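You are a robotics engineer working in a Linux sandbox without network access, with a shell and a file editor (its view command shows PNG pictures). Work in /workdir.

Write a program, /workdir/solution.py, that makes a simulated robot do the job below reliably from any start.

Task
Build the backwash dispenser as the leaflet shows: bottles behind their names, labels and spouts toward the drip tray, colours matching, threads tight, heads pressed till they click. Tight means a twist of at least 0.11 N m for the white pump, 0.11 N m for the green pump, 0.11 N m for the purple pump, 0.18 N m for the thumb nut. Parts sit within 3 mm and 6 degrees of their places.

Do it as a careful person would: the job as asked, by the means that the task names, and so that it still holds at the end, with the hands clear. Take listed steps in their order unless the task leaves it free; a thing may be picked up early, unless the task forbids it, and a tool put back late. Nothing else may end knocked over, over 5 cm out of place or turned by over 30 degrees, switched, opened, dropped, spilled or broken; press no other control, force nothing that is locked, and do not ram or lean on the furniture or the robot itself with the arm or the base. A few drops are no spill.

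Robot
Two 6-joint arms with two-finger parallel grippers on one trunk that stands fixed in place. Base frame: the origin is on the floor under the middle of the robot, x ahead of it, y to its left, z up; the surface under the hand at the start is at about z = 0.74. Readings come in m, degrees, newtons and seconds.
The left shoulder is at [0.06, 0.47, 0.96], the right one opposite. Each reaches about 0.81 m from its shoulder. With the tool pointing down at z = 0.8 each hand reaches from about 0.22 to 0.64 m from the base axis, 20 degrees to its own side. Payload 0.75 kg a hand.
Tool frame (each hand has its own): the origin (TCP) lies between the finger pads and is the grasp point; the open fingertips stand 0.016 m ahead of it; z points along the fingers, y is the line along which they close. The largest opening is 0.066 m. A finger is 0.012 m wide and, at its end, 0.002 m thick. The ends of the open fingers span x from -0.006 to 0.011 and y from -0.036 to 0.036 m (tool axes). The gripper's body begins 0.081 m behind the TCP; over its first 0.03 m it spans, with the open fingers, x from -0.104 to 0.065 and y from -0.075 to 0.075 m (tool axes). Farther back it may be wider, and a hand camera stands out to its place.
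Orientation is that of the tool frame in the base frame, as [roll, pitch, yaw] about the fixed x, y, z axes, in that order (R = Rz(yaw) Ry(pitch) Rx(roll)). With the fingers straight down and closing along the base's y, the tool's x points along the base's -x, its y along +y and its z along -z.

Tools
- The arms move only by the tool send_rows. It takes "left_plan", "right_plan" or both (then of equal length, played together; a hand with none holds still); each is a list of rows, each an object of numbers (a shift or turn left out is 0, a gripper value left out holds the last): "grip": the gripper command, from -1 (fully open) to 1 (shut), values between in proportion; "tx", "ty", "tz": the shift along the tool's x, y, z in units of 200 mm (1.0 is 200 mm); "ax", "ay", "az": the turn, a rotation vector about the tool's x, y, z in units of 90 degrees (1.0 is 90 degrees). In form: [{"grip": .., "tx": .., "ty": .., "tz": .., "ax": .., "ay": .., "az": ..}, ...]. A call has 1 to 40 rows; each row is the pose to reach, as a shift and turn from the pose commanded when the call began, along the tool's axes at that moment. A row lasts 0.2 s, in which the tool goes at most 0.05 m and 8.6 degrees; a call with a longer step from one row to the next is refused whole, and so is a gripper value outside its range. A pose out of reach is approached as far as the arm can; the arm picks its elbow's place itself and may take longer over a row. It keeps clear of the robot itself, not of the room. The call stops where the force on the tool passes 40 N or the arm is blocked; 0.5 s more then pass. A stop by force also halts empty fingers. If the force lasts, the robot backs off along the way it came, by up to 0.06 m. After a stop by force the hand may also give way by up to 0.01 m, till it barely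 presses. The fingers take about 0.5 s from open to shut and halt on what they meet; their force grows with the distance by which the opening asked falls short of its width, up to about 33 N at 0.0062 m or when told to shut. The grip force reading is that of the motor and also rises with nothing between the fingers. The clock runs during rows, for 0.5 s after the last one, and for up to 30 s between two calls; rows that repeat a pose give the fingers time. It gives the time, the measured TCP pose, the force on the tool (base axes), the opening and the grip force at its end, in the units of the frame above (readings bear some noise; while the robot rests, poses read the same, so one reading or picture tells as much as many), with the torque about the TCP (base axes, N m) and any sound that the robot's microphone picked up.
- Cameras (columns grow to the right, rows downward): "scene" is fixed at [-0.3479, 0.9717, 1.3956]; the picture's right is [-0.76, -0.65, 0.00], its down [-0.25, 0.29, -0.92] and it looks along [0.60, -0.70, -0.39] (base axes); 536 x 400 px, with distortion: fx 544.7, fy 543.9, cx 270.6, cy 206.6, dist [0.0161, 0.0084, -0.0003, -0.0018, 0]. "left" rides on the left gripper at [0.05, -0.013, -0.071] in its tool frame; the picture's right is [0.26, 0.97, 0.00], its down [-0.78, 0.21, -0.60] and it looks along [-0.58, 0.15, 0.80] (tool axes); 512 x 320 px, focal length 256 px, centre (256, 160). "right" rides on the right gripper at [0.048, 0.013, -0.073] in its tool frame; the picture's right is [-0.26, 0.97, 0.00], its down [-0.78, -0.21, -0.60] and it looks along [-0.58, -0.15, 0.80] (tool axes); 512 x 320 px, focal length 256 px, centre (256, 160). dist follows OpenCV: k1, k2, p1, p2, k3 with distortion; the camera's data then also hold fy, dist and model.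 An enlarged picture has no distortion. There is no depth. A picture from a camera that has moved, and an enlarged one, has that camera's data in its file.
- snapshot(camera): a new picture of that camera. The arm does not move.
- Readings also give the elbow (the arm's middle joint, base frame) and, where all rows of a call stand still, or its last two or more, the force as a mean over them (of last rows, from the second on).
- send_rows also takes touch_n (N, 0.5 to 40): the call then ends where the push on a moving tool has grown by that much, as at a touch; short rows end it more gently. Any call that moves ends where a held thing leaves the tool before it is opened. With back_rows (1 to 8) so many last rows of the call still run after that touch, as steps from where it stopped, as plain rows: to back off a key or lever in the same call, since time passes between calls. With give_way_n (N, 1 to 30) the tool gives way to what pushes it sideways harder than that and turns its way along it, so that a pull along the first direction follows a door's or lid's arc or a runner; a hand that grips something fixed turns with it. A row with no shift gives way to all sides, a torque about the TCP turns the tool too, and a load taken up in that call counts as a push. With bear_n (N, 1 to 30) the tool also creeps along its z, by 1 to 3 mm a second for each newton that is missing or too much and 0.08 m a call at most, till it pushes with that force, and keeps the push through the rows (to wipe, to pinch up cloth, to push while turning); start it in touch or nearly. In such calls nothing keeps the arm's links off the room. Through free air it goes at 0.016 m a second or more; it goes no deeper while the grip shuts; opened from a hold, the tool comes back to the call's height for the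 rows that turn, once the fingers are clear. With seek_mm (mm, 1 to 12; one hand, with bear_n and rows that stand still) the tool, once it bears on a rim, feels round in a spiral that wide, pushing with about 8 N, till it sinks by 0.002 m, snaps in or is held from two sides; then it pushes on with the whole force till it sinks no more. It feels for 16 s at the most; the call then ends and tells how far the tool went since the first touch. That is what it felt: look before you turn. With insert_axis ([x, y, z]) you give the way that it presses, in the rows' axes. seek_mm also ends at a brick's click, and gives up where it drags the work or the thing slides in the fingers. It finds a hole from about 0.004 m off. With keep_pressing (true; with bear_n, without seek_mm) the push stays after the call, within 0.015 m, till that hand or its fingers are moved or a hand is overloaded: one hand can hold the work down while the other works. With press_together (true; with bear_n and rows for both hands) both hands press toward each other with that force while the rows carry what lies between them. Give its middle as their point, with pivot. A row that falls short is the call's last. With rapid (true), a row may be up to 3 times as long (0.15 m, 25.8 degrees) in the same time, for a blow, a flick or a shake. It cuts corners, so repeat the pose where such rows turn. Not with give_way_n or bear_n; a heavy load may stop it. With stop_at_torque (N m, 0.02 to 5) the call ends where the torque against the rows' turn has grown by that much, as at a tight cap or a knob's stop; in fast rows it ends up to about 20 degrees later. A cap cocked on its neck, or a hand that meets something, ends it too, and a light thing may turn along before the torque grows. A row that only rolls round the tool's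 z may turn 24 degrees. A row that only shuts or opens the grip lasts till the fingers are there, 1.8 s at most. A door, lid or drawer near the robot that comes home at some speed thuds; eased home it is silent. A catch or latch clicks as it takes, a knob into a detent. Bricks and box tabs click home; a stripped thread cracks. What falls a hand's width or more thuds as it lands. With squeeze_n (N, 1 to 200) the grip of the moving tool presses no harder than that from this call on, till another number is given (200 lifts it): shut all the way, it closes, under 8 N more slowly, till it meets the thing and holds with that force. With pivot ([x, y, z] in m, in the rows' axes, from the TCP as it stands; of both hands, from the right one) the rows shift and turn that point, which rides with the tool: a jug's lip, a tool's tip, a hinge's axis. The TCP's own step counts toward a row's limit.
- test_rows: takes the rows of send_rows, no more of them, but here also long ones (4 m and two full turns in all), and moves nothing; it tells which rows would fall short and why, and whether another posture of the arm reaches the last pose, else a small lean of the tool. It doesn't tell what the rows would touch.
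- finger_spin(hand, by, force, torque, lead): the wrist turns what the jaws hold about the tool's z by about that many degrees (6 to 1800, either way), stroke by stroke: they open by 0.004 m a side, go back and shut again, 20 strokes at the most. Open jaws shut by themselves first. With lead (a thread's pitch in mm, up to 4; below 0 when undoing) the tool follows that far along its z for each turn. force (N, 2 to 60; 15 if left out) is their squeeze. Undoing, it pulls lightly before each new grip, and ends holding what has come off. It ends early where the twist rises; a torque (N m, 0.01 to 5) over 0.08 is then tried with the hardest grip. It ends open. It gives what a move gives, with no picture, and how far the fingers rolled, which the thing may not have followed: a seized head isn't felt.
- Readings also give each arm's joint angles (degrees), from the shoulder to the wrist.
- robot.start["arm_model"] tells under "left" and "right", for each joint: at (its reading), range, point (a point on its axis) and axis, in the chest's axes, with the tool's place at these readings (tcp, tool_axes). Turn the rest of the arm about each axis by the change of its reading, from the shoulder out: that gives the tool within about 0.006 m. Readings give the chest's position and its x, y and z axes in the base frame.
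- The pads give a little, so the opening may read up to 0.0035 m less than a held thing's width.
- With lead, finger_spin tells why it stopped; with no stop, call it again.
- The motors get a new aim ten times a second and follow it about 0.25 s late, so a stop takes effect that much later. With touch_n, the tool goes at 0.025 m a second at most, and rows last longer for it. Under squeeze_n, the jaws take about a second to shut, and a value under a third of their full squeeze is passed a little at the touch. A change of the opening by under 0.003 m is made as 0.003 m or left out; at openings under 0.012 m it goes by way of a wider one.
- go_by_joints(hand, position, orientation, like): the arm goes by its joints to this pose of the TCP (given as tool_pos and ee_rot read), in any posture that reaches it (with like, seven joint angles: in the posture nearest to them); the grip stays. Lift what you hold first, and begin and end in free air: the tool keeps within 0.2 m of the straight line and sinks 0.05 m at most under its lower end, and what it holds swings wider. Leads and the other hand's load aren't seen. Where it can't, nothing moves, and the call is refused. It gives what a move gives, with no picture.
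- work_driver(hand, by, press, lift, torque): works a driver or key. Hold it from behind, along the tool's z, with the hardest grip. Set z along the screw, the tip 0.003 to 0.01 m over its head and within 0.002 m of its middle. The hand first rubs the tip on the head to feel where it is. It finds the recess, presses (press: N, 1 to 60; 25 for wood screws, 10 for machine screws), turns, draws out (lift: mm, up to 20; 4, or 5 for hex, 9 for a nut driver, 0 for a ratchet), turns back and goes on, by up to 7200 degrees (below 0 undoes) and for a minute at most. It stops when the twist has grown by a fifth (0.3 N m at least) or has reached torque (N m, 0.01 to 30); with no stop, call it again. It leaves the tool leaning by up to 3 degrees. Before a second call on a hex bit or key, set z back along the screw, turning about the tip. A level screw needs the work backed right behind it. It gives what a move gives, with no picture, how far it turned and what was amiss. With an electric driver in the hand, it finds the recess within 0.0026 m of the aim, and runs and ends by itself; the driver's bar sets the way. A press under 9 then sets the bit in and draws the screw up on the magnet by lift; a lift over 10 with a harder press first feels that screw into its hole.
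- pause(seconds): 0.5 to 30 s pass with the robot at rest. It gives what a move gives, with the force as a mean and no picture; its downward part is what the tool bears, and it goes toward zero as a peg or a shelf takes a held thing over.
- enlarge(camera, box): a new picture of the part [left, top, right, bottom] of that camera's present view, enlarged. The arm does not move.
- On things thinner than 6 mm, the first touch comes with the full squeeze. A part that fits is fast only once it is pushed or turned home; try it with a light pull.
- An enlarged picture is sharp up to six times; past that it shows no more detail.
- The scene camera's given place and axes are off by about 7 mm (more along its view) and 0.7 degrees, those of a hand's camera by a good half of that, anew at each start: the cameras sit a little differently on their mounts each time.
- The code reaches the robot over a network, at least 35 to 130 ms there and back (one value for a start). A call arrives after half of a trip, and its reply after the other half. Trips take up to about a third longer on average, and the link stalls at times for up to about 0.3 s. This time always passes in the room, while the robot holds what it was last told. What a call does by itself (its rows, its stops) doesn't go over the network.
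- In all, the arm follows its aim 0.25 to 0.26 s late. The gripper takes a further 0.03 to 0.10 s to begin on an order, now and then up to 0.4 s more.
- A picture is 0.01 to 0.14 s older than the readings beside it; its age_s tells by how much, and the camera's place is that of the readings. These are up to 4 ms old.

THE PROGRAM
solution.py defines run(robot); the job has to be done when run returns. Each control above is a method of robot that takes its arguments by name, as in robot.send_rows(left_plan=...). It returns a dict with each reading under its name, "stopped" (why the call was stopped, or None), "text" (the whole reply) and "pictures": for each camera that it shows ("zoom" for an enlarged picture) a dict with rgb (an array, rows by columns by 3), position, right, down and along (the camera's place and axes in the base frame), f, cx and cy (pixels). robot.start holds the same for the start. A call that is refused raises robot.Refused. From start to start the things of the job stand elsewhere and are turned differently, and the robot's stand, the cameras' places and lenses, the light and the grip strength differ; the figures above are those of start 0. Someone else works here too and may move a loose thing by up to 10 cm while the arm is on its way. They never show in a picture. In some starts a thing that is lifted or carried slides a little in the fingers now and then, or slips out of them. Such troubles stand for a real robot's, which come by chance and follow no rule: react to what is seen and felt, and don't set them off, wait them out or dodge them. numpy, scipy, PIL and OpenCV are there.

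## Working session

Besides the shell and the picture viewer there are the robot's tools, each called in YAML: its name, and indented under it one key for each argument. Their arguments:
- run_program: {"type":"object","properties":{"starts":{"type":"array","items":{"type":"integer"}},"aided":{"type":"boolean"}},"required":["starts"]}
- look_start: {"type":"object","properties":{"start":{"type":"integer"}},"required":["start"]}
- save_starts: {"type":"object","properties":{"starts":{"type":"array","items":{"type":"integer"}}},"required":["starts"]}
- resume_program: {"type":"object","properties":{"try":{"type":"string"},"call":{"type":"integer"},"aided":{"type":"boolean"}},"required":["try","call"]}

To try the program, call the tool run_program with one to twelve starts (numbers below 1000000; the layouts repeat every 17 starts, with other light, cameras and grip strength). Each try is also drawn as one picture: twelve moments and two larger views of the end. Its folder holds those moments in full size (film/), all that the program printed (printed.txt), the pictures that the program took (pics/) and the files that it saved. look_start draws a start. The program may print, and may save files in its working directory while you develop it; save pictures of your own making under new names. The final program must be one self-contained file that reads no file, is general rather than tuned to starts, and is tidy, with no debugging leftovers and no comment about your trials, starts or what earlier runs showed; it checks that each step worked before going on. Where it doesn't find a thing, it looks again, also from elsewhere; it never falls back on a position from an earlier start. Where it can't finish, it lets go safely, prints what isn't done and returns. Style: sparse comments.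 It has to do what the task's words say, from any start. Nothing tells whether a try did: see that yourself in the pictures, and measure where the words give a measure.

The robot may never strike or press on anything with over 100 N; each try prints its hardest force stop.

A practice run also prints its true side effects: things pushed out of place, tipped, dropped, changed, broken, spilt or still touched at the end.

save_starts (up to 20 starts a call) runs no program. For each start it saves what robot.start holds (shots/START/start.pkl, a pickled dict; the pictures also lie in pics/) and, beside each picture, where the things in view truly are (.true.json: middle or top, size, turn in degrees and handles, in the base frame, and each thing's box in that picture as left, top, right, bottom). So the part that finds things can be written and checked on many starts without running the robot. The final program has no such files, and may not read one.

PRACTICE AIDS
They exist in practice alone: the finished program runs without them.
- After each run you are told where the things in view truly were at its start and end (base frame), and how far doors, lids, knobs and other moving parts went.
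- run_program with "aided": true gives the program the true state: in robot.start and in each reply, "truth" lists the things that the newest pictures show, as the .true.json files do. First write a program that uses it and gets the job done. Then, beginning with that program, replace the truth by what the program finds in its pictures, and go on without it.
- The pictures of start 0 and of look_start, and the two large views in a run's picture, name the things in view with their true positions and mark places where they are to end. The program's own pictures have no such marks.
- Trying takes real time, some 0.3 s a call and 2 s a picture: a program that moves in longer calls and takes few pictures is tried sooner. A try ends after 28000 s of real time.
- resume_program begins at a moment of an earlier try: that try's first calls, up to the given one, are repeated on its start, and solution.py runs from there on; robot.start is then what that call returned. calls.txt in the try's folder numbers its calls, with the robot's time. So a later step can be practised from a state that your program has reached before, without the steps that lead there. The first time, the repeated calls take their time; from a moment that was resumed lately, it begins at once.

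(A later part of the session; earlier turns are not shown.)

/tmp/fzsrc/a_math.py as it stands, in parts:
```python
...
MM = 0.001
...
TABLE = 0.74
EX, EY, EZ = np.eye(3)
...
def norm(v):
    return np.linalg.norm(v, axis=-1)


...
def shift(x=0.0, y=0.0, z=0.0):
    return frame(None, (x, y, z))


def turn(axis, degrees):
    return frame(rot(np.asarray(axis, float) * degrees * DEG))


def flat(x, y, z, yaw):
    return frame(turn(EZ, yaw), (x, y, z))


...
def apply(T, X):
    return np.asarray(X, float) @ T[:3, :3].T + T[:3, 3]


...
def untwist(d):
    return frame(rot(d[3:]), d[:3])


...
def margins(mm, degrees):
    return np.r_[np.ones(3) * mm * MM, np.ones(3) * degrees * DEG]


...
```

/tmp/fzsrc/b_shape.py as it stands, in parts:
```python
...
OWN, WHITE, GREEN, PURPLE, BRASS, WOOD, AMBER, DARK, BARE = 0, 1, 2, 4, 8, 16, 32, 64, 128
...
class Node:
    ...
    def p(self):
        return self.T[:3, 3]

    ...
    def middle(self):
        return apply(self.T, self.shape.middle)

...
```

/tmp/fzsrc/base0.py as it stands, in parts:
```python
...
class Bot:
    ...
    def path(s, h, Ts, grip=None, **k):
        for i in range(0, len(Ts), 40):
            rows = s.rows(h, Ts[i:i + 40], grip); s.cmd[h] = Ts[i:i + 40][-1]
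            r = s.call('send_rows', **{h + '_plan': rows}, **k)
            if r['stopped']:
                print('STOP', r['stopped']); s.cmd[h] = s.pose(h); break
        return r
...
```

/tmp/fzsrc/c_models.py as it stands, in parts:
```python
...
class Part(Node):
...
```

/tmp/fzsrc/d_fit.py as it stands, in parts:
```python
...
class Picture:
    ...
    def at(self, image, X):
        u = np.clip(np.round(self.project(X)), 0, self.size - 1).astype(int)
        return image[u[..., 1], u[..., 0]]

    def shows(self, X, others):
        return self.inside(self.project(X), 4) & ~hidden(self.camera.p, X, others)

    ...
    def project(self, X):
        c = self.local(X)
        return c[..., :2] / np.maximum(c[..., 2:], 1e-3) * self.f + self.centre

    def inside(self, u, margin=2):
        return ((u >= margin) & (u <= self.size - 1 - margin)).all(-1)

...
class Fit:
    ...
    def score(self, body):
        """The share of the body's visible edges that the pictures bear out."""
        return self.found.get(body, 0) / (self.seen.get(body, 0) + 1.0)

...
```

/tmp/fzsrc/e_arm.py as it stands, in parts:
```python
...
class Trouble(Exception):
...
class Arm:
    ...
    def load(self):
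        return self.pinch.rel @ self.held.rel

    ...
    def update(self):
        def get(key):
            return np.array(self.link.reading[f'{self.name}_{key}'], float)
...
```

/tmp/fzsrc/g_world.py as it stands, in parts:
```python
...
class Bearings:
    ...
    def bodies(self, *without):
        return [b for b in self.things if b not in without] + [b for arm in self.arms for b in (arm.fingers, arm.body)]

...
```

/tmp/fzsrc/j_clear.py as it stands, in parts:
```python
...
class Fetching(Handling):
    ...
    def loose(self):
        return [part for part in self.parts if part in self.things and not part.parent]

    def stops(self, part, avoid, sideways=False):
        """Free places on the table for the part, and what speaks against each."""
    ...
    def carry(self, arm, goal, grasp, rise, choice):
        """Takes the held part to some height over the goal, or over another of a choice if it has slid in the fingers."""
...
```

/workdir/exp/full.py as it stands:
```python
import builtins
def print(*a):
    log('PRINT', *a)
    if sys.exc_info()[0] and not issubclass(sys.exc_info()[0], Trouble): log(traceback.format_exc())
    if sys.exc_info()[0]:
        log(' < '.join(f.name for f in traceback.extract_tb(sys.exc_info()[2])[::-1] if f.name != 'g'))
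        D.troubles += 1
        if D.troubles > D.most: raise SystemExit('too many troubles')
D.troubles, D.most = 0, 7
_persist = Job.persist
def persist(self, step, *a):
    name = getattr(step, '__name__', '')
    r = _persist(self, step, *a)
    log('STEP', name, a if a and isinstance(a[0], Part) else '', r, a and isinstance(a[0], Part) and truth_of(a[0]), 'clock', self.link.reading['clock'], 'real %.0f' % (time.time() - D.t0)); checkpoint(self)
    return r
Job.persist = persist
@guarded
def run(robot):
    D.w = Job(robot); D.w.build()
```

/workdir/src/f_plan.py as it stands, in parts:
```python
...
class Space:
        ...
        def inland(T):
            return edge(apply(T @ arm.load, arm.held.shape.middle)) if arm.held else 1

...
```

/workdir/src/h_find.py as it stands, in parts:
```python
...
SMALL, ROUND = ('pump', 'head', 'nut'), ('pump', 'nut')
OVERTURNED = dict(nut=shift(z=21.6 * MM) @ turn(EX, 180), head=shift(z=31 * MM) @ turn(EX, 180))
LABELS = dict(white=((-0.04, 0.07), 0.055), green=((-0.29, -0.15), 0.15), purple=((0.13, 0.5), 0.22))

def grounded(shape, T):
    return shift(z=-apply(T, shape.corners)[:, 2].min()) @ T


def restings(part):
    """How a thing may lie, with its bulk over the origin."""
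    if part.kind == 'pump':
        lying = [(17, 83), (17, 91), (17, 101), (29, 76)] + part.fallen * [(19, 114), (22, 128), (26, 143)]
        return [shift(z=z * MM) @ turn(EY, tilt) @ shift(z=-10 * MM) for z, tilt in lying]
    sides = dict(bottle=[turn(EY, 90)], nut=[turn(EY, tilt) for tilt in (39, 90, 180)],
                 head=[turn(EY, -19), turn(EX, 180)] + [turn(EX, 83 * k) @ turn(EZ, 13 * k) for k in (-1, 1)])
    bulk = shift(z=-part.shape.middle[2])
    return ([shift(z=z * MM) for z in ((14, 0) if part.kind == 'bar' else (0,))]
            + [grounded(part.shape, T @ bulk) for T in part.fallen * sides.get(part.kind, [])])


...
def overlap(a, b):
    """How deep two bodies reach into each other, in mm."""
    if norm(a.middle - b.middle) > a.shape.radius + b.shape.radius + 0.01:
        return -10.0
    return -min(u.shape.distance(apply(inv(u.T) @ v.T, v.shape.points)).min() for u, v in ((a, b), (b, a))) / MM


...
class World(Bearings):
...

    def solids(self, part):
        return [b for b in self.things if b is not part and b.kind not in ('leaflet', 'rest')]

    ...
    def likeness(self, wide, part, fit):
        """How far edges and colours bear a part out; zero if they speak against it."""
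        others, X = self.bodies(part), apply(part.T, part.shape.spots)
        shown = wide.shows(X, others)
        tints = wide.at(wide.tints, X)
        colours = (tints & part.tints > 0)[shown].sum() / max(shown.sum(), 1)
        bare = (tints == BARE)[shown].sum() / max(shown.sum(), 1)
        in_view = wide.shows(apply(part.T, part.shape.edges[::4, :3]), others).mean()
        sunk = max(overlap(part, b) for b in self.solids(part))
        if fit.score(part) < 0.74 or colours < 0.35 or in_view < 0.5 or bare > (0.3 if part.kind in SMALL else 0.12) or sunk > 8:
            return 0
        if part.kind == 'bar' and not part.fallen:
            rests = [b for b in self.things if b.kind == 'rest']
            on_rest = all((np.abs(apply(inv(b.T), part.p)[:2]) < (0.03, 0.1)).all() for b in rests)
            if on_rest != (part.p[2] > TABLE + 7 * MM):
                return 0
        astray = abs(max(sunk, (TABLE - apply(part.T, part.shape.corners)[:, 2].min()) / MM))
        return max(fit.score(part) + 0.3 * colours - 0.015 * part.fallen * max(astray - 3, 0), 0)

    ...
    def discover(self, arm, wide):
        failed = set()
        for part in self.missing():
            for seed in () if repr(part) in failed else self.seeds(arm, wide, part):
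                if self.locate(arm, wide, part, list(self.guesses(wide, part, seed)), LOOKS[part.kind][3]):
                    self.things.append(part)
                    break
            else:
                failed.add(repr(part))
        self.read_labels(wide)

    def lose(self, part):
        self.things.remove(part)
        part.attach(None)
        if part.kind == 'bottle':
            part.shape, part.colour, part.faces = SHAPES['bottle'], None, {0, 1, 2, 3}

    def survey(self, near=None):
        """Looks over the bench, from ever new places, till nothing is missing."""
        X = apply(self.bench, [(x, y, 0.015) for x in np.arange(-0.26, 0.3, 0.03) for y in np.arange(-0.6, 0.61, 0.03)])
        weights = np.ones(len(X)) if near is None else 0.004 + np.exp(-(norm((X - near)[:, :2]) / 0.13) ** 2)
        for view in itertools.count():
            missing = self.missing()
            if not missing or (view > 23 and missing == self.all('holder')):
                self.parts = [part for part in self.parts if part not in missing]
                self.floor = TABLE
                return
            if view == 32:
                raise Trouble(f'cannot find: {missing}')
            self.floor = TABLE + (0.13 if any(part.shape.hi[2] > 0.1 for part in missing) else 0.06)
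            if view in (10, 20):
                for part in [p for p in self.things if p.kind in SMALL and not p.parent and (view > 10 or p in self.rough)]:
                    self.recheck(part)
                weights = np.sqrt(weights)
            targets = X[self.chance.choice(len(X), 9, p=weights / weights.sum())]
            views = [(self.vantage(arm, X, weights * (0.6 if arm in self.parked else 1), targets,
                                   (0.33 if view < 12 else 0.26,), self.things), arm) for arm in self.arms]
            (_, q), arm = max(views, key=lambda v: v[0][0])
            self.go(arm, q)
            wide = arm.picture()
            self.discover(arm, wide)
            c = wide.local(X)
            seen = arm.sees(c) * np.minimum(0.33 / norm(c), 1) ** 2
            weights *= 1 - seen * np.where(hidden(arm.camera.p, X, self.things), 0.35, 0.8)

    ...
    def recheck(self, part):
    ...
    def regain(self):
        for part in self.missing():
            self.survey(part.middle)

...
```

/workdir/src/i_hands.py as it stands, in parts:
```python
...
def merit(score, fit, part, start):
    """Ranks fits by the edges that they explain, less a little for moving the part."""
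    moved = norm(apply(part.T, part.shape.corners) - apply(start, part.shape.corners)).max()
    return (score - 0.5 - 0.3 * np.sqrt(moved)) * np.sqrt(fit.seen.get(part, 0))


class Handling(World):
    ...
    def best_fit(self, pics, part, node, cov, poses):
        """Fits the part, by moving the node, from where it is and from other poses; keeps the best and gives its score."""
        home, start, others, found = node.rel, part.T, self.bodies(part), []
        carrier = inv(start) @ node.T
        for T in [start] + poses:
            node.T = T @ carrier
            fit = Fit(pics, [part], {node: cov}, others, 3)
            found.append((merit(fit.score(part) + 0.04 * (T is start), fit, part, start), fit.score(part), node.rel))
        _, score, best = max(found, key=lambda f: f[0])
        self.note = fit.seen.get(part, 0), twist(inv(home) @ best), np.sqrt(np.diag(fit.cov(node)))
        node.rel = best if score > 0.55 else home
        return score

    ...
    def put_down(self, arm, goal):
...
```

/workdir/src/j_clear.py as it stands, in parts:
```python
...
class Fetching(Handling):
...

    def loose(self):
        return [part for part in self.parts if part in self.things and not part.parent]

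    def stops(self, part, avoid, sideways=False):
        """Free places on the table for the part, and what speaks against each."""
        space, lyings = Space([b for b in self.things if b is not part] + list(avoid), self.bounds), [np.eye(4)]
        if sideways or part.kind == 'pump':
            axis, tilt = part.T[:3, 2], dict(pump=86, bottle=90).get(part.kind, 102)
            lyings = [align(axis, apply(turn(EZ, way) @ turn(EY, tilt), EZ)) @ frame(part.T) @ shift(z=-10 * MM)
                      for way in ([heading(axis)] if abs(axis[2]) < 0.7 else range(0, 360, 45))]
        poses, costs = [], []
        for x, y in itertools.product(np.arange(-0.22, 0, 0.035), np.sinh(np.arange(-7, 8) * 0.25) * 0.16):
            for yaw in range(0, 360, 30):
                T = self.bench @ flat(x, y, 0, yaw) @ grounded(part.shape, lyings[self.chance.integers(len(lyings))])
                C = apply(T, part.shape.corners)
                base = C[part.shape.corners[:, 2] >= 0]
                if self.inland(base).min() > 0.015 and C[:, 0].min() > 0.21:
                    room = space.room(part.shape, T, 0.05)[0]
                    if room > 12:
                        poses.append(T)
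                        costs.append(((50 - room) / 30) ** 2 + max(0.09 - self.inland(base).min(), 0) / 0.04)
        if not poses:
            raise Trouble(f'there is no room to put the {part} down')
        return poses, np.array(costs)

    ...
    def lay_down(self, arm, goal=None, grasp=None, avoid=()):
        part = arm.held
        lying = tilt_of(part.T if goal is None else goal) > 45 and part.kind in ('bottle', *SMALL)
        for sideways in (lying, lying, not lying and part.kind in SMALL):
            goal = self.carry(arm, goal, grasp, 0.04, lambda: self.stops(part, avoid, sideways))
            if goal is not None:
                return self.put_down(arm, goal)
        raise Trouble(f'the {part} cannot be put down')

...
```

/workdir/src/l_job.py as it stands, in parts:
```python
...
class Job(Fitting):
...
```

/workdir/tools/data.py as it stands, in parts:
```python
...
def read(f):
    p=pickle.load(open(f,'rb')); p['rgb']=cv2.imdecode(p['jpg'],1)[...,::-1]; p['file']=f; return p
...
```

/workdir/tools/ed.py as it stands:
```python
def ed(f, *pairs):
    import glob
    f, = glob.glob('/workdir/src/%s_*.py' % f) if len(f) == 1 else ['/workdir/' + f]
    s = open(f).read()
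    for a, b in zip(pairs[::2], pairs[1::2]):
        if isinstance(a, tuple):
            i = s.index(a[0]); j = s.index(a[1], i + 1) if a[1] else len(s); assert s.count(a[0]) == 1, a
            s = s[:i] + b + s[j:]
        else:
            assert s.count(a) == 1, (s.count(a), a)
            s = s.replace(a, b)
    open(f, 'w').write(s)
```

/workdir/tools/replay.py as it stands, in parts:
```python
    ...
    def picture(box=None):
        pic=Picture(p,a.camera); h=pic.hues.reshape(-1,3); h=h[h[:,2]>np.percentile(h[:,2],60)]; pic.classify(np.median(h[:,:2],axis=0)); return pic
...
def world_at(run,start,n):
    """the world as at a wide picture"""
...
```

```bash
cd /workdir && cat > tmp/ed48.py <<'E'
from ed import ed
ed('h', """OVERTURNED = dict(nut=shift(z=21.6 * MM) @ turn(EX, 180), head=shift(z=31 * MM) @ turn(EX, 180))
""", """OVERTURNED = {kind: shift(z=z * MM) @ turn(EX, 180) for kind, z in dict(nut=21.6, head=31, bottle=100).items()}
""",
"sides = dict(bottle=[turn(EY, 90)],", "sides = dict(bottle=[turn(EY, 90), turn(EY, 180)],",
"""        sunk = max(overlap(part, b) for b in self.solids(part))
""", """        pushed = self.loose() if part.fallen and part.kind not in SMALL else []
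        sunk = max(overlap(part, b) / (3 if b in pushed else 1) for b in self.solids(part))
        if self.inland(part.middle) < -0.03 or norm(part.middle - wide.camera.p) > 0.75:
            return 0
""",
"""    def solids(self, part):""", """    def loose(self):
        return [part for part in self.parts if part in self.things and not part.parent]

    def solids(self, part):""",
"""                    self.things.append(part)
                    break
""", """                    self.rough.update(b for b in self.loose() if part.fallen and overlap(part, b) > -8)
                    self.things.append(part)
                    break
""",
"""        weights = np.ones(len(X)) if near is None else 0.004 + np.exp(-(norm((X - near)[:, :2]) / 0.13) ** 2)
""", """
        def around(point):
            return np.exp(-(norm((X - point)[:, :2]) / 0.13) ** 2)
        weights = np.ones(len(X)) if near is None else 0.004 + around(near)
""",
"""                for part in [p for p in self.things if p.kind in SMALL and not p.parent and (view > 10 or p in self.rough)]:
                    self.recheck(part)
                weights = np.sqrt(weights)
""", """                weights = np.sqrt(weights)
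                for part in missing:
                    part.fallen |= view > 10 and part.kind != 'holder'
                for part in [p for p in self.loose() if p.kind in SMALL and (view > 10 or p in self.rough)]:
                    if not self.recheck(part):
                        weights += around(part.middle)
""")
ed('j', """    def loose(self):
        return [part for part in self.parts if part in self.things and not part.parent]

""", "",
'''    def stops(self, part, avoid, sideways=False):
        """Free places on the table for the part, and what speaks against each."""''',
'''    def stops(self, part, avoid, sideways=False, slack=0):
        """Free places on the table for the part, askew by about so many degrees, and what speaks against each."""''',
"""                T = self.bench @ flat(x, y, 0, yaw) @ grounded(part.shape, lyings[self.chance.integers(len(lyings))])
""", """                lying = untwist(self.chance.normal(0, margins(0, slack))) @ lyings[self.chance.integers(len(lyings))]
                T = self.bench @ flat(x, y, 0, yaw) @ grounded(part.shape, lying)
""",
("        for sideways in (lying, lying, not lying", "        raise Trouble(f'the {part} cannot be put down')"),
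"""        for sideways, slack in (lying, 0), (lying, 0), (not lying and part.kind in SMALL, 0), (lying, 8), (lying, 20):
            goal = self.carry(arm, goal, grasp, 0.04, lambda: self.stops(part, avoid, sideways, slack))
            if goal is not None:
                self.put_down(arm, goal)
                if slack:
                    part.fallen = True
                    self.lose(part)
                    self.regain()
                return
""")
ed('i', """            found.append((merit(fit.score(part) + 0.04 * (T is start), fit, part, start), fit.score(part), node.rel))
""", """            score = fit.score(part) if fit.seen.get(part, 0) > min(200 * part.shape.radius, 14) else 0
            found.append((merit(score + 0.04 * (T is start), fit, part, start), score, node.rel))
""")
E
PYTHONPATH=tools python tmp/ed48.py; grep -n "def margins" -A6 src/a_math.py src/d_fit.py; grep -n "def bottle" -A14 src/c_models.py; grep -n "class Part" -A16 src/c_models.py; grep -n "def untwist" -A6 src/a_math.py;  grep -n "radius" src/b_shape.py
```

```text
src/a_math.py:123:def margins(mm, degrees):
src/a_math.py-124-    return np.r_[np.ones(3) * mm * MM, np.ones(3) * degrees * DEG]
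src/a_math.py-125-
src/a_math.py-126-
src/a_math.py-127-def spread(mm, degrees):
src/a_math.py-128-    """A pose covariance from standard deviations."""
src/a_math.py-129-    return np.diag(margins(mm, degrees) ** 2)
32:def bottle_shape(s, label):
33-    s.paint(AMBER, (-14, 0, 14), (-14, 0, 14), 90)
34-    s.hull([(a * x, b * y, z) for a in (-1, 1) for b in (-1, 1) for w, z in ((26, 0), (26, 92), (22, 96))
35-            for x, y in ((w, w - 4), (w - 4, w))])
36-    s.uprights(pm(26.05), pm(26.05), (3, 92), 8.8)
37-    s.rect(pm(26), pm(26), 0, -1, 3.2, trim=6)
38-    s.rect(pm(26), pm(26), 94.2, 1, 3.2, trim=6)
39-    s.drum(96, 124, 12.3)
40-    s.ring(124, 12.3, up=1)
41-    s.ring(124, 8.8, pol=1)
42-    for k, z in ((-1, 17.5), (1, 77.8)) if label else ():
43-        s.edge((-26, k * 18.3, 17.5), (-26, k * 18.3, 77.8), (0, k, 0), pol=-1)
44-        s.edge((-26, -18, z), (-26, 18, z), (0, 0, k), pol=-1)
45-
46-
177:class Part(Node):
178-    def __init__(self, kind, T, colour=None):
179-        super().__init__(T, None, SHAPES[kind])
180-        self.kind, self.colour = kind, colour
181-        self.faces = {0, 1, 2, 3}       # where a bottle's label may be
182-        self.fallen = False             # whether it may lie any way up, and on other things
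183-
184-    def __repr__(self):
185-        return f'{self.colour} {self.kind}' if self.colour else self.kind
73:def untwist(d):
74-    return frame(rot(d[3:]), d[:3])
75-
76-
77-def wrap(a, period=360):
78-    return (a + period / 2) % period - period / 2
79-
11:    An edge has an outer side, a rounding radius and a polarity (1: brighter outside).
39:    def curve(self, points, tangents, out, radius, pol, weight):
42:        self.rows.append(np.c_[points * MM, unit(tangents) * one, out * one, radius * MM * np.ones(n),
48:    def edge(self, a, b, out, radius=0.0, pol=0, weight=1.0):
52:        self.curve(a + s[:, None] * (b - a), b - a, np.array(out), np.interp(s, (0, 1), np.ones(2) * radius),
55:    def ring(self, z, r, at=(0, 0), up=0.0, radius=0.0, pol=0, weight=1.0):
59:        self.curve((r - radius) * out + (*at, z - radius * np.sign(up)), np.cross(EZ, out), out + up * EZ,
60:                   radius, pol, weight)
62:    def rect(self, x, y, z, up=0.0, radius=0.0, pol=0, weight=1.0, trim=0.5):
63:        z = z - radius * np.sign(up)
65:            u, v = x[i] - s * radius, y[i] - s * radius
66:            self.edge((u, y[0] + trim, z), (u, y[1] - trim, z), (s, 0, up), radius, pol, weight)
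67:            self.edge((x[0] + trim, v, z), (x[1] - trim, v, z), (0, s, up), radius, pol, weight)
69:    def uprights(self, x, y, z, radius=0.0, pol=0, weight=1.0):
71:            u, v = u - a * radius, v - b * radius
72:            self.edge((u, v, z[0]), (u, v, z[1]), (a, b, 0), radius, pol, weight)
74:    def block(self, x, y, z, radius=0.0, pol=0, weight=1.0, foot=0.5):
76:        self.rect(x, y, z[1], 1, radius, pol, weight, radius + 0.5)
77:        self.uprights(x, y, (z[0] + radius, z[1] - radius), radius, pol, weight)
79:            self.rect(x, y, z[0], -1, radius, pol, weight * foot, radius + 0.5)
96:        self.radius = norm(self.corners - self.middle).max()
102:        step, out = np.clip(self.radius / 12, 4 * MM, 20 * MM), []
```

```bash
cd /workdir && sed -i 's/bottle=100).items/bottle=95).items/' src/h_find.py && cat > tmp/m48.py <<'E'
exec(open('/workdir/tools/replay.py').read())
def again(run,start,n,kind,near,colour=None,fallen=True):
    w,arm=world_at(run,start,n); d='/workdir/runs/%03d_start%d/'%(run,start); Z=[]
    for k in range(1,6):
        if not os.path.exists(d+'p%05dz.pkl'%(n+k)): break
        Z.append(read(d+'p%05dz.pkl'%(n+k)))
    def enl(wide,X,*a):
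        P=[Picture(z,arm.camera) for z in Z]; P=[p for p in P if p.inside(p.project(X)).mean()>.7]
        return P[:1]
    arm.enlarge=enl
    old=[b for b in w.things if b.kind==kind and norm(b.middle[:2]-near)<.04]
    for b in old: w.things.remove(b); w.parts.remove(b)
    p=Part(kind,shift(*near,TABLE),colour); p.fallen=fallen; w.parts.append(p); w.rough=set()
    lk=Job.likeness
    def l(wide,part,fit):
        r=lk(w,wide,part,fit); others, X = w.bodies(part), apply(part.T, part.shape.spots); shown = wide.shows(X, others); tints = wide.at(wide.tints, X)
        print('   ',(part.middle*1000).round(),part.T[:3,2].round(2),'score %.2f seen %.1f like %.2f'%(fit.score(part),fit.seen.get(part,0),r),'col %.2f bare %.2f view %.2f sunk %.0f'%((tints & part.tints > 0)[shown].sum() / max(shown.sum(), 1),(tints == BARE)[shown].sum() / max(shown.sum(), 1),wide.shows(apply(part.T, part.shape.edges[::4, :3]), others).mean(),max(overlap(part,b) for b in w.solids(part)))); return r
    w.likeness=l; w.discover(arm,arm.picture()); print(n,p in w.things,(p.middle*1000).round(),p.T[:3,2].round(2),w.rough)
import os
if __name__=='__main__':
  for n in (270,277,304,307,358,394): again(35,128,n,'bottle',(.5,.273))
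  for n in (452,456): again(35,128,n,'bottle',(.39,-.08))
  again(35,128,339,'nut',(.375,-.381),fallen=False)
E
python tmp/m48.py
```

```text
    [285. 115. 801.] [-0.02 -0.03 -1.  ] score 0.59 seen 23.2 like 0.00 col 1.00 bare 0.00 view 0.62 sunk -10
    [285. 115. 801.] [-0.01 -0.03 -1.  ] score 0.59 seen 23.2 like 0.00 col 1.00 bare 0.00 view 0.62 sunk -10
    [284. 116. 800.] [-0.03  0.   -1.  ] score 0.58 seen 22.8 like 0.00 col 0.89 bare 0.00 view 0.62 sunk -10
    [285. 116. 801.] [-0.01  0.   -1.  ] score 0.57 seen 23.0 like 0.00 col 0.89 bare 0.00 view 0.61 sunk -10
    [284. 117. 830.] [-0.01  0.04  1.  ] score 0.74 seen 18.8 like 0.00 col 0.00 bare 0.00 view 0.40 sunk -10
    [284. 117. 830.] [-0.02  0.04  1.  ] score 0.75 seen 18.5 like 0.00 col 0.00 bare 0.00 view 0.40 sunk -10
    [285. 116. 830.] [0. 0. 1.] score 0.74 seen 18.0 like 0.00 col 0.00 bare 0.00 view 0.40 sunk -10
    [285. 115. 830.] [0. 0. 1.] score 0.74 seen 18.0 like 0.00 col 0.00 bare 0.00 view 0.39 sunk -10
    [517. 249. 802.] [ 0.02 -0.   -1.  ] score 0.82 seen 18.5 like 0.99 col 0.57 bare 0.00 view 0.55 sunk -10
    [517. 250. 802.] [-0.01 -0.01 -1.  ] score 0.86 seen 18.5 like 1.03 col 0.57 bare 0.00 view 0.54 sunk -10
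    [517. 249. 802.] [ 0.02  0.02 -1.  ] score 0.81 seen 17.5 like 0.98 col 0.57 bare 0.00 view 0.55 sunk -10
    [515. 228. 802.] [-0.09 -0.02 -1.  ] score 0.94 seen 20.0 like 1.11 col 0.56 bare 0.00 view 0.75 sunk -10
    [516. 248. 831.] [-0.02 -0.04  1.  ] score 0.80 seen 16.0 like 0.00 col 0.00 bare 0.00 view 0.33 sunk -10
    [518. 250. 831.] [0.01 0.01 1.  ] score 0.84 seen 16.5 like 0.00 col 0.67 bare 0.00 view 0.32 sunk -10
    [516. 247. 831.] [-0.02 -0.05  1.  ] score 0.79 seen 15.5 like 0.00 col 0.00 bare 0.00 view 0.34 sunk -10
    [519. 229. 829.] [ 0.   -0.01  1.  ] score 0.65 seen 23.6 like 0.00 col 0.00 bare 0.00 view 0.53 sunk -10
270 True [515. 228. 802.] [-0.09 -0.02 -1.  ] set()
    [507. 243. 766.] [ 0.2  -0.98  0.01] score 0.64 seen 46.1 like 0.00 col 1.00 bare 0.00 view 0.82 sunk -2
    [502. 239. 774.] [ 0.21 -0.98  0.01] score 0.60 seen 45.1 like 0.00 col 1.00 bare 0.00 view 0.81 sunk -3
    [507. 243. 766.] [ 0.2  -0.98  0.01] score 0.65 seen 46.1 like 0.00 col 1.00 bare 0.00 view 0.82 sunk -2
    [506. 242. 768.] [ 0.16 -0.98  0.06] score 0.59 seen 47.5 like 0.00 col 1.00 bare 0.00 view 0.83 sunk -7
    [501. 272. 765.] [-0.21  0.98 -0.01] score 0.97 seen 29.5 like 1.27 col 1.00 bare 0.00 view 0.62 sunk -1
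    [498. 269. 771.] [-0.18  0.98 -0.05] score 0.93 seen 29.0 like 1.23 col 1.00 bare 0.00 view 0.61 sunk -4
    [501. 272. 765.] [-0.21  0.98 -0.01] score 0.97 seen 29.5 like 1.27 col 1.00 bare 0.00 view 0.62 sunk -1
    [501. 272. 765.] [-0.2   0.98 -0.01] score 0.97 seen 29.5 like 1.27 col 1.00 bare 0.00 view 0.62 sunk -1
277 True [501. 272. 765.] [-0.21  0.98 -0.01] {white bottle, purple bottle}
    [511. 234. 788.] [0.99 0.14 0.05] score 0.69 seen 20.8 like 0.00 col 0.56 bare 0.00 view 0.44 sunk -8
    [512. 231. 784.] [ 1.   -0.06  0.02] score 0.72 seen 22.5 like 0.00 col 0.33 bare 0.00 view 0.44 sunk -10
    [511. 239. 789.] [1.   0.07 0.04] score 0.64 seen 26.2 like 0.00 col 0.33 bare 0.00 view 0.45 sunk -10
    [512. 237. 788.] [0.99 0.09 0.05] score 0.67 seen 25.5 like 0.00 col 0.22 bare 0.00 view 0.45 sunk -10
    [481. 224. 787.] [-0.99 -0.14  0.06] score 0.51 seen 12.0 like 0.00 col 0.00 bare 0.00 view 0.22 sunk -8
    [483. 234. 786.] [-1.    0.01  0.  ] score 0.69 seen 12.5 like 0.00 col 0.00 bare 0.00 view 0.23 sunk -10
    [483. 234. 786.] [-1.    0.01  0.  ] score 0.69 seen 12.5 like 0.00 col 0.00 bare 0.00 view 0.23 sunk -10
    [482. 233. 790.] [-1.    0.    0.07] score 0.60 seen 12.0 like 0.00 col 0.00 bare 0.00 view 0.23 sunk -10
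304 False [500. 273. 802.] [0. 0. 1.] set()
    [268. -14. 802.] [ 0.01 -0.   -1.  ] score 0.74 seen 7.1 like 0.00 col 1.00 bare 0.00 view 0.36 sunk -10
    [269. -14. 802.] [ 0.01  0.   -1.  ] score 0.74 seen 7.1 like 0.00 col 1.00 bare 0.00 view 0.36 sunk -10
    [269. -14. 802.] [ 0.01  0.   -1.  ] score 0.73 seen 7.1 like 0.00 col 1.00 bare 0.00 view 0.36 sunk -10
    [269. -14. 802.] [ 0.01 -0.   -1.  ] score 0.74 seen 7.1 like 0.00 col 1.00 bare 0.00 view 0.36 sunk -10
    [269. -16. 831.] [ 0.01 -0.03  1.  ] score 0.73 seen 7.1 like 0.00 col 0.00 bare 0.00 view 0.13 sunk -10
    [268. -15. 831.] [-0.01 -0.01  1.  ] score 0.74 seen 7.1 like 0.00 col 0.00 bare 0.00 view 0.13 sunk -10
    [268. -14. 831.] [-0.01 -0.    1.  ] score 0.73 seen 7.2 like 0.00 col 0.00 bare 0.00 view 0.14 sunk -10
    [269. -16. 831.] [ 0.01 -0.03  1.  ] score 0.73 seen 7.1 like 0.00 col 0.00 bare 0.00 view 0.14 sunk -10
307 False [500. 273. 802.] [0. 0. 1.] set()
    [503. 270. 767.] [-0.28  0.96  0.06] score 0.77 seen 42.5 like 0.95 col 0.67 bare 0.00 view 0.89 sunk -3
    [508. 244. 766.] [ 0.21 -0.98 -0.01] score 0.96 seen 33.5 like 1.16 col 0.67 bare 0.00 view 0.68 sunk -2
    [507. 272. 763.] [-0.25  0.97  0.03] score 0.94 seen 37.8 like 1.10 col 0.67 bare 0.00 view 0.91 sunk -2
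    [508. 244. 766.] [ 0.21 -0.98 -0.01] score 0.97 seen 33.5 like 1.17 col 0.67 bare 0.00 view 0.68 sunk -2
    [508. 244. 766.] [ 0.21 -0.98 -0.01] score 0.96 seen 43.5 like 1.16 col 0.67 bare 0.00 view 0.68 sunk -1
    [503. 273. 766.] [-0.24  0.97  0.03] score 0.88 seen 38.5 like 1.12 col 0.89 bare 0.00 view 0.88 sunk -0
    [508. 244. 766.] [ 0.22 -0.98 -0.01] score 0.96 seen 33.5 like 1.16 col 0.67 bare 0.00 view 0.68 sunk -1
    [501. 273. 767.] [-0.22  0.98  0.01] score 0.87 seen 37.8 like 1.07 col 0.67 bare 0.00 view 0.87 sunk -0
358 True [508. 244. 766.] [ 0.21 -0.98 -0.01] {purple bottle}
    [510. 243. 766.] [ 0.21 -0.98  0.03] score 0.73 seen 41.2 like 0.00 col 1.00 bare 0.00 view 1.00 sunk -3
    [510. 243. 765.] [ 0.21 -0.98  0.03] score 0.73 seen 41.2 like 0.00 col 1.00 bare 0.00 view 1.00 sunk -3
    [511. 231. 765.] [ 0.21 -0.98 -0.02] score 0.66 seen 47.8 like 0.00 col 0.89 bare 0.00 view 0.98 sunk 3
    [510. 232. 771.] [ 0.2  -0.98  0.01] score 0.67 seen 51.0 like 0.00 col 0.67 bare 0.00 view 1.00 sunk 2
    [504. 272. 764.] [-0.21  0.98 -0.03] score 0.96 seen 32.2 like 1.22 col 0.89 bare 0.00 view 0.95 sunk -2
    [504. 272. 764.] [-0.21  0.98 -0.03] score 0.97 seen 32.2 like 1.27 col 1.00 bare 0.00 view 0.94 sunk -2
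    [508. 257. 766.] [-0.22  0.98 -0.02] score 0.62 seen 59.6 like 0.00 col 0.67 bare 0.00 view 0.98 sunk 5
    [508. 257. 767.] [-0.22  0.98 -0.03] score 0.61 seen 56.9 like 0.00 col 0.67 bare 0.00 view 0.98 sunk 5
394 True [504. 272. 764.] [-0.21  0.98 -0.03] {white bottle}
    [389. -88. 799.] [-0.  0. -1.] score 0.94 seen 42.8 like 1.21 col 0.89 bare 0.00 view 1.00 sunk -10
    [389. -88. 799.] [-0.  0. -1.] score 0.96 seen 42.8 like 1.22 col 0.89 bare 0.00 view 1.00 sunk -10
    [389. -88. 799.] [-0.  0. -1.] score 0.95 seen 42.8 like 1.21 col 0.89 bare 0.00 view 1.00 sunk -10
    [389. -88. 799.] [-0.  0. -1.] score 0.95 seen 42.8 like 1.22 col 0.89 bare 0.00 view 1.00 sunk -10
    [389. -88. 829.] [ 0.01 -0.    1.  ] score 0.68 seen 59.2 like 0.00 col 1.00 bare 0.00 view 0.98 sunk -10
    [389. -88. 829.] [ 0.01 -0.    1.  ] score 0.69 seen 59.5 like 0.00 col 1.00 bare 0.00 view 0.98 sunk -10
    [389. -88. 829.] [ 0.01 -0.    1.  ] score 0.68 seen 59.2 like 0.00 col 1.00 bare 0.00 view 0.98 sunk -10
    [389. -88. 829.] [ 0.01 -0.    1.  ] score 0.69 seen 59.2 like 0.00 col 1.00 bare 0.00 view 0.98 sunk -10
452 True [389. -88. 799.] [-0.  0. -1.] set()
    [388. -86. 798.] [-0.   -0.01 -1.  ] score 0.97 seen 45.2 like 1.26 col 1.00 bare 0.00 view 1.00 sunk -10
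    [388. -86. 799.] [-0.   -0.01 -1.  ] score 0.97 seen 45.2 like 1.26 col 1.00 bare 0.00 view 1.00 sunk -10
    [388. -86. 798.] [-0.   -0.01 -1.  ] score 0.97 seen 45.2 like 1.26 col 1.00 bare 0.00 view 1.00 sunk -10
    [388. -86. 799.] [-0.   -0.01 -1.  ] score 0.97 seen 45.2 like 1.27 col 1.00 bare 0.00 view 1.00 sunk -10
    [388. -86. 827.] [ 0.01 -0.01  1.  ] score 0.63 seen 60.3 like 0.00 col 0.44 bare 0.00 view 1.00 sunk -10
    [388. -86. 827.] [ 0.01 -0.01  1.  ] score 0.63 seen 60.3 like 0.00 col 0.44 bare 0.00 view 1.00 sunk -10
    [388. -86. 827.] [ 0.01 -0.01  1.  ] score 0.63 seen 60.3 like 0.00 col 0.44 bare 0.00 view 1.00 sunk -10
    [389. -86. 828.] [ 0.01 -0.01  1.  ] score 0.63 seen 60.6 like 0.00 col 0.44 bare 0.00 view 1.00 sunk -10
456 True [388. -86. 799.] [-0.   -0.01 -1.  ] set()
    [ 376. -382.  748.] [ 0. -0.  1.] score 0.94 seen 17.0 like 0.00 col 0.25 bare 0.00 view 1.00 sunk -10
339 False [ 375. -381.  748.] [0. 0. 1.] set()
```

```bash
cd /workdir && cat > tmp/ed49.py <<'E'
from ed import ed
ed('h', "bottle=[turn(EY, 90), turn(EY, 180)]", "bottle=[turn(EY, 90)]",
"""        if self.inland(part.middle) < -0.03 or norm(part.middle - wide.camera.p) > 0.75:
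""", """        buried = (TABLE - apply(part.T, part.shape.corners)[:, 2].min()) / MM
        if buried > 20 or self.inland(part.middle) < -0.03 or norm(part.middle - wide.camera.p) > 0.75:
""",
"""        astray = abs(max(sunk, (TABLE - apply(part.T, part.shape.corners)[:, 2].min()) / MM))
""", """        astray = abs(max(sunk, buried))
""")
E
PYTHONPATH=tools python tmp/ed49.py; cat tools/fz.sh; cat exp/dev.py | head -80; python - <<'E'
import json,glob,numpy as np
# how near the edge do pumps lie
for s in range(17):
    f=glob.glob('/workdir/shots/%d/pics/*scene*.true.json'%s)
    if not f: continue
    T=json.load(open(f[0])); T=T if isinstance(T,list) else T.get('things')
    st=[t for t in T if 'stand' in t['name']][0]
    print(s, st.get('centre'), min((t['centre'][0]-st['centre'][0],t['name']) for t in T if 'pump' in t['name'] and 'centre' in t))
E
```

```text
# fz.sh slips from to -> tmp/fz.txt
cd /workdir; export OMP_NUM_THREADS=1 OPENBLAS_NUM_THREADS=1; rm -rf /tmp/fzsrc; cp -r src /tmp/fzsrc; export SRC=/tmp/fzsrc
seq $2 $3 | xargs -P2 -n1 python tools/fuzz.py $1 > tmp/fz.txt 2>&1


# ======================================================================== DEV HARNESS
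import pickle, sys, time, traceback, os, builtins
np.set_printoptions(precision=2, suppress=True, linewidth=200)
cv2.setNumThreads(1)
class D: f = None; n = 0; truth = {}; calls = []; w = None; t0 = 0; save = True; edges = False
def log(*a):
    if D.f is None: D.f = open('out.txt', 'w', buffering=1)
    builtins.print('[%d]' % D.n, *a, file=D.f)
def ps(T): return '%s yaw %.1f tilt %.1f' % ((T[:3, 3] / MM).round(1), yaw_of(T), tilt_of(T))
def tw(d): return '%s mm %s deg' % ((d[:3] / MM).round(2), (d[3:] / DEG).round(2))
def kind_of(name):
    for k in ('holder', 'head', 'pump', 'stand', 'bottle', 'tray', 'grid', 'nut'):
        if k in name: return k
    return 'bar' if name == 'locking bar' else None
def colour_of(name):
    return dict(white='white', green='green', purple='purple', shampoo='white', conditioner='green', toner='purple').get(name.split()[0])
def true_pose(t):
    k = kind_of(t['name']); T = flat(*t['centre'][:2], t['foot_top_z'][0], t['yaw'] + 90)
    return T @ shift(0.0165) if k == 'head' else T
def note_truth(L):
    for t in L or []:
        key = t['name']
        if 'nut' in key:
            old = [k for k in D.truth if 'nut' in k and norm(np.subtract(D.truth[k]['centre'], t['centre'])) < 0.02]
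            key = old[0] if old else 'thumb nut %d' % len(D.truth)
        D.truth[key] = dict(t, n=D.n)
_call = Link.call
def call(self, name, **a):
    D.n += 1
    cmd = {arm.name: [arm.ik(arm.command @ untwist(np.array([r.get(k, 0) for k in ('tx', 'ty', 'tz', 'ax', 'ay', 'az')]) * np.repeat([0.2, np.pi / 2], 3))) for r in a[arm.name + '_plan']] for arm in self.arms if arm.name + '_plan' in a}
    r = _call(self, name, **a)
    note_truth(r.get('truth'))
    D.calls.append(dict(n=D.n, name=name, cmd=cmd, q={arm.name: arm.q for arm in self.arms}, opt={k: (len(v) if 'plan' in k else v) for k, v in a.items()}, **{k: v for k, v in r.items() if k not in ('pictures', 'truth')}))
    if r.get('stopped') or r.get('heard'): log('   *', name, (r.get('stopped') or '')[:90], r.get('heard'))
    return r
Link.call = call
def state():
    return [(b.kind, b.colour, b.T) for b in D.w.things]
_picture = Arm.picture
def picture(self, box=None):
    p = _picture(self, box); p.n = D.n
    if D.save:
        pickle.dump(dict(jpg=cv2.imencode('.jpg', p.rgb[..., ::-1], [cv2.IMWRITE_JPEG_QUALITY, 97, cv2.IMWRITE_JPEG_SAMPLING_FACTOR, cv2.IMWRITE_JPEG_SAMPLING_FACTOR_444])[1], f=p.f, cx=p.centre[0] + .5, cy=p.centre[1] + .5, box=box,
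            arm=self.name, q=self.q, gap=self.gap, H=self.hand.T, mount=self.camera.rel, things=state(), truth=self.link.reading.get('truth'),
            held=self.held and D.w.things.index(self.held)), open('p%05d%s.pkl' % (D.n, 'w' if box is None else 'z'), 'wb'))
    return p
Arm.picture = picture
def spy(cls, name, show=lambda r, *a, **k: r):
    f = getattr(cls, name)
    def g(*a, **k):
        r = f(*a, **k); log(name, show(r, *a, **k)); return r
    g.__name__ = name; setattr(cls, name, g)
def guarded(main):
    def run(robot):
        D.t0 = time.time(); note_truth(robot.start.get('truth'))
        try: main(robot)
        except BaseException: log(traceback.format_exc()); builtins.print(traceback.format_exc().splitlines()[-1])
        log('end: real %.0f s, cpu %.0f s, clock %s' % (time.time() - D.t0, time.process_time(), D.calls and D.calls[-1].get('clock')))
        pickle.dump(dict(calls=D.calls, truth=D.truth), open('log.pkl', 'wb'))
    return run
def checkpoint(w):
    """state to go on from with resume_program (call number in the file name)"""
    nodes = w.things + [p for p in w.parts if p not in w.things]
    def ref(n): return None if n is None else nodes.index(n) if n in nodes else 'left' if n is w.arms[0].pinch else 'right'
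    S = dict(nodes=[(b.kind, b.shape is SHAPES['labelled'], ref(b.parent), {k: v for k, v in vars(b).items() if k not in ('shape', 'parent')}) for b in nodes],
             things=len(w.things), parts=[nodes.index(p) for p in w.parts], world={k: getattr(w, k) for k in ('bench', 'bounds', 'floor')}, truth=D.truth, n=D.n,
             pinch=[a.pinch.rel for a in w.arms], extra={k: getattr(w, k) for k in ('holder_trail',) if hasattr(w, k)}, parked=[a.name for a in w.parked], reading={k: v for k, v in w.link.reading.items() if k not in ('pictures', 'truth')},
             arms=[(ref(a.held), a.camera.rel, {k: v for k, v in vars(a).items() if k not in ('link', 'held') and not isinstance(v, Node)}) for a in w.arms])
    pickle.dump(S, open('state%05d.pkl' % D.n, 'wb')); log('checkpoint', D.n)
def restore(cls, robot, file=None):
    fresh = file is None
    if fresh: file = '/workdir/states/%s.pkl' % os.getcwd().split('start')[-1]
    S = pickle.load(open(file, 'rb'))
    class R:
        start = dict(S['reading'], pictures=pickle.load(open('/workdir/shots/0/start.pkl', 'rb'))['pictures'])
        def __getattr__(self, k): return getattr(robot, k)
    w = D.w = cls(robot if fresh else R()); nodes = [Part(k[0], np.eye(4)) for k in S['nodes']]
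    def deref(r): return None if r is None else nodes[r] if isinstance(r, int) else w.arms[r == 'right'].pinch
0 [0.593, -0.007, 0.804] (-0.19899999999999995, 'purple pump')
1 [0.588, 0.102, 0.804] (-0.16699999999999998, 'white pump')
2 [0.574, 0.021, 0.804] (-0.19099999999999995, 'green pump')
3 [0.529, -0.031, 0.804] (-0.253, 'purple pump')
4 [0.53, -0.026, 0.804] (-0.192, 'white pump')
5 [0.537, 0.038, 0.804] (-0.12900000000000006, 'purple pump')
6 [0.484, -0.035, 0.804] (-0.15299999999999997, 'purple pump')
7 [0.532, 0.004, 0.804] (-0.24000000000000005, 'white pump')
8 [0.545, 0.077, 0.804] (-0.12300000000000005, 'white pump')
9 [0.546, 0.051, 0.804] (-0.25200000000000006, 'green pump')
10 [0.545, 0.046, 0.804] (-0.23700000000000004, 'green pump')
11 [0.572, -0.075, 0.804] (-0.22399999999999998, 'green pump')
12 [0.582, 0.085, 0.804] (-0.20099999999999996, 'white pump')
13 [0.536, 0.069, 0.804] (-0.201, 'green pump')
14 [0.565, 0.016, 0.804] (-0.08799999999999997, 'white pump')
15 [0.525, 0.007, 0.804] (-0.277, 'white pump')
16 [0.523, 0.013, 0.804] (-0.16900000000000004, 'white pump')
```

```bash
cd /workdir && sed -i 's/self.inland(part.middle) < -0.03/self.inland(part.middle) < -0.07/' src/h_find.py && export OMP_NUM_THREADS=1 && (timeout 500 python tools/fuzz.py 2 5 & timeout 500 python tools/fuzz.py 2 32; wait) | tail -20 && tools/build.sh exp/spies.py exp/full.py; df -h /workdir | tail -1; du -sh runs
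```

```text
5 L5 ok 78s pumG:L18> DROP pumG [636  42 758] t91 [green pump slipped out.] pumP:R2> pumG:L10> slide MOVE botW [488 355 802] slide nut:R2> MOVE nut [384 105 748] DROP nut [536 284 751] t39 [nut slipped out.] nut:L1> DROP nut [507 474 748] t0 [nut slipped out.] heaW:R2>
32 L15 ok 124s pumP:R3> bar:L15 nut:R1> pumG:R8> nut:R2> heaP:R2> heaG:R3> heaW:R3> pumG:R2> [white pump slipped out.]
2934 solution.py
/dev/vda        252G   11G   72G  13% /
8.6G	runs
```

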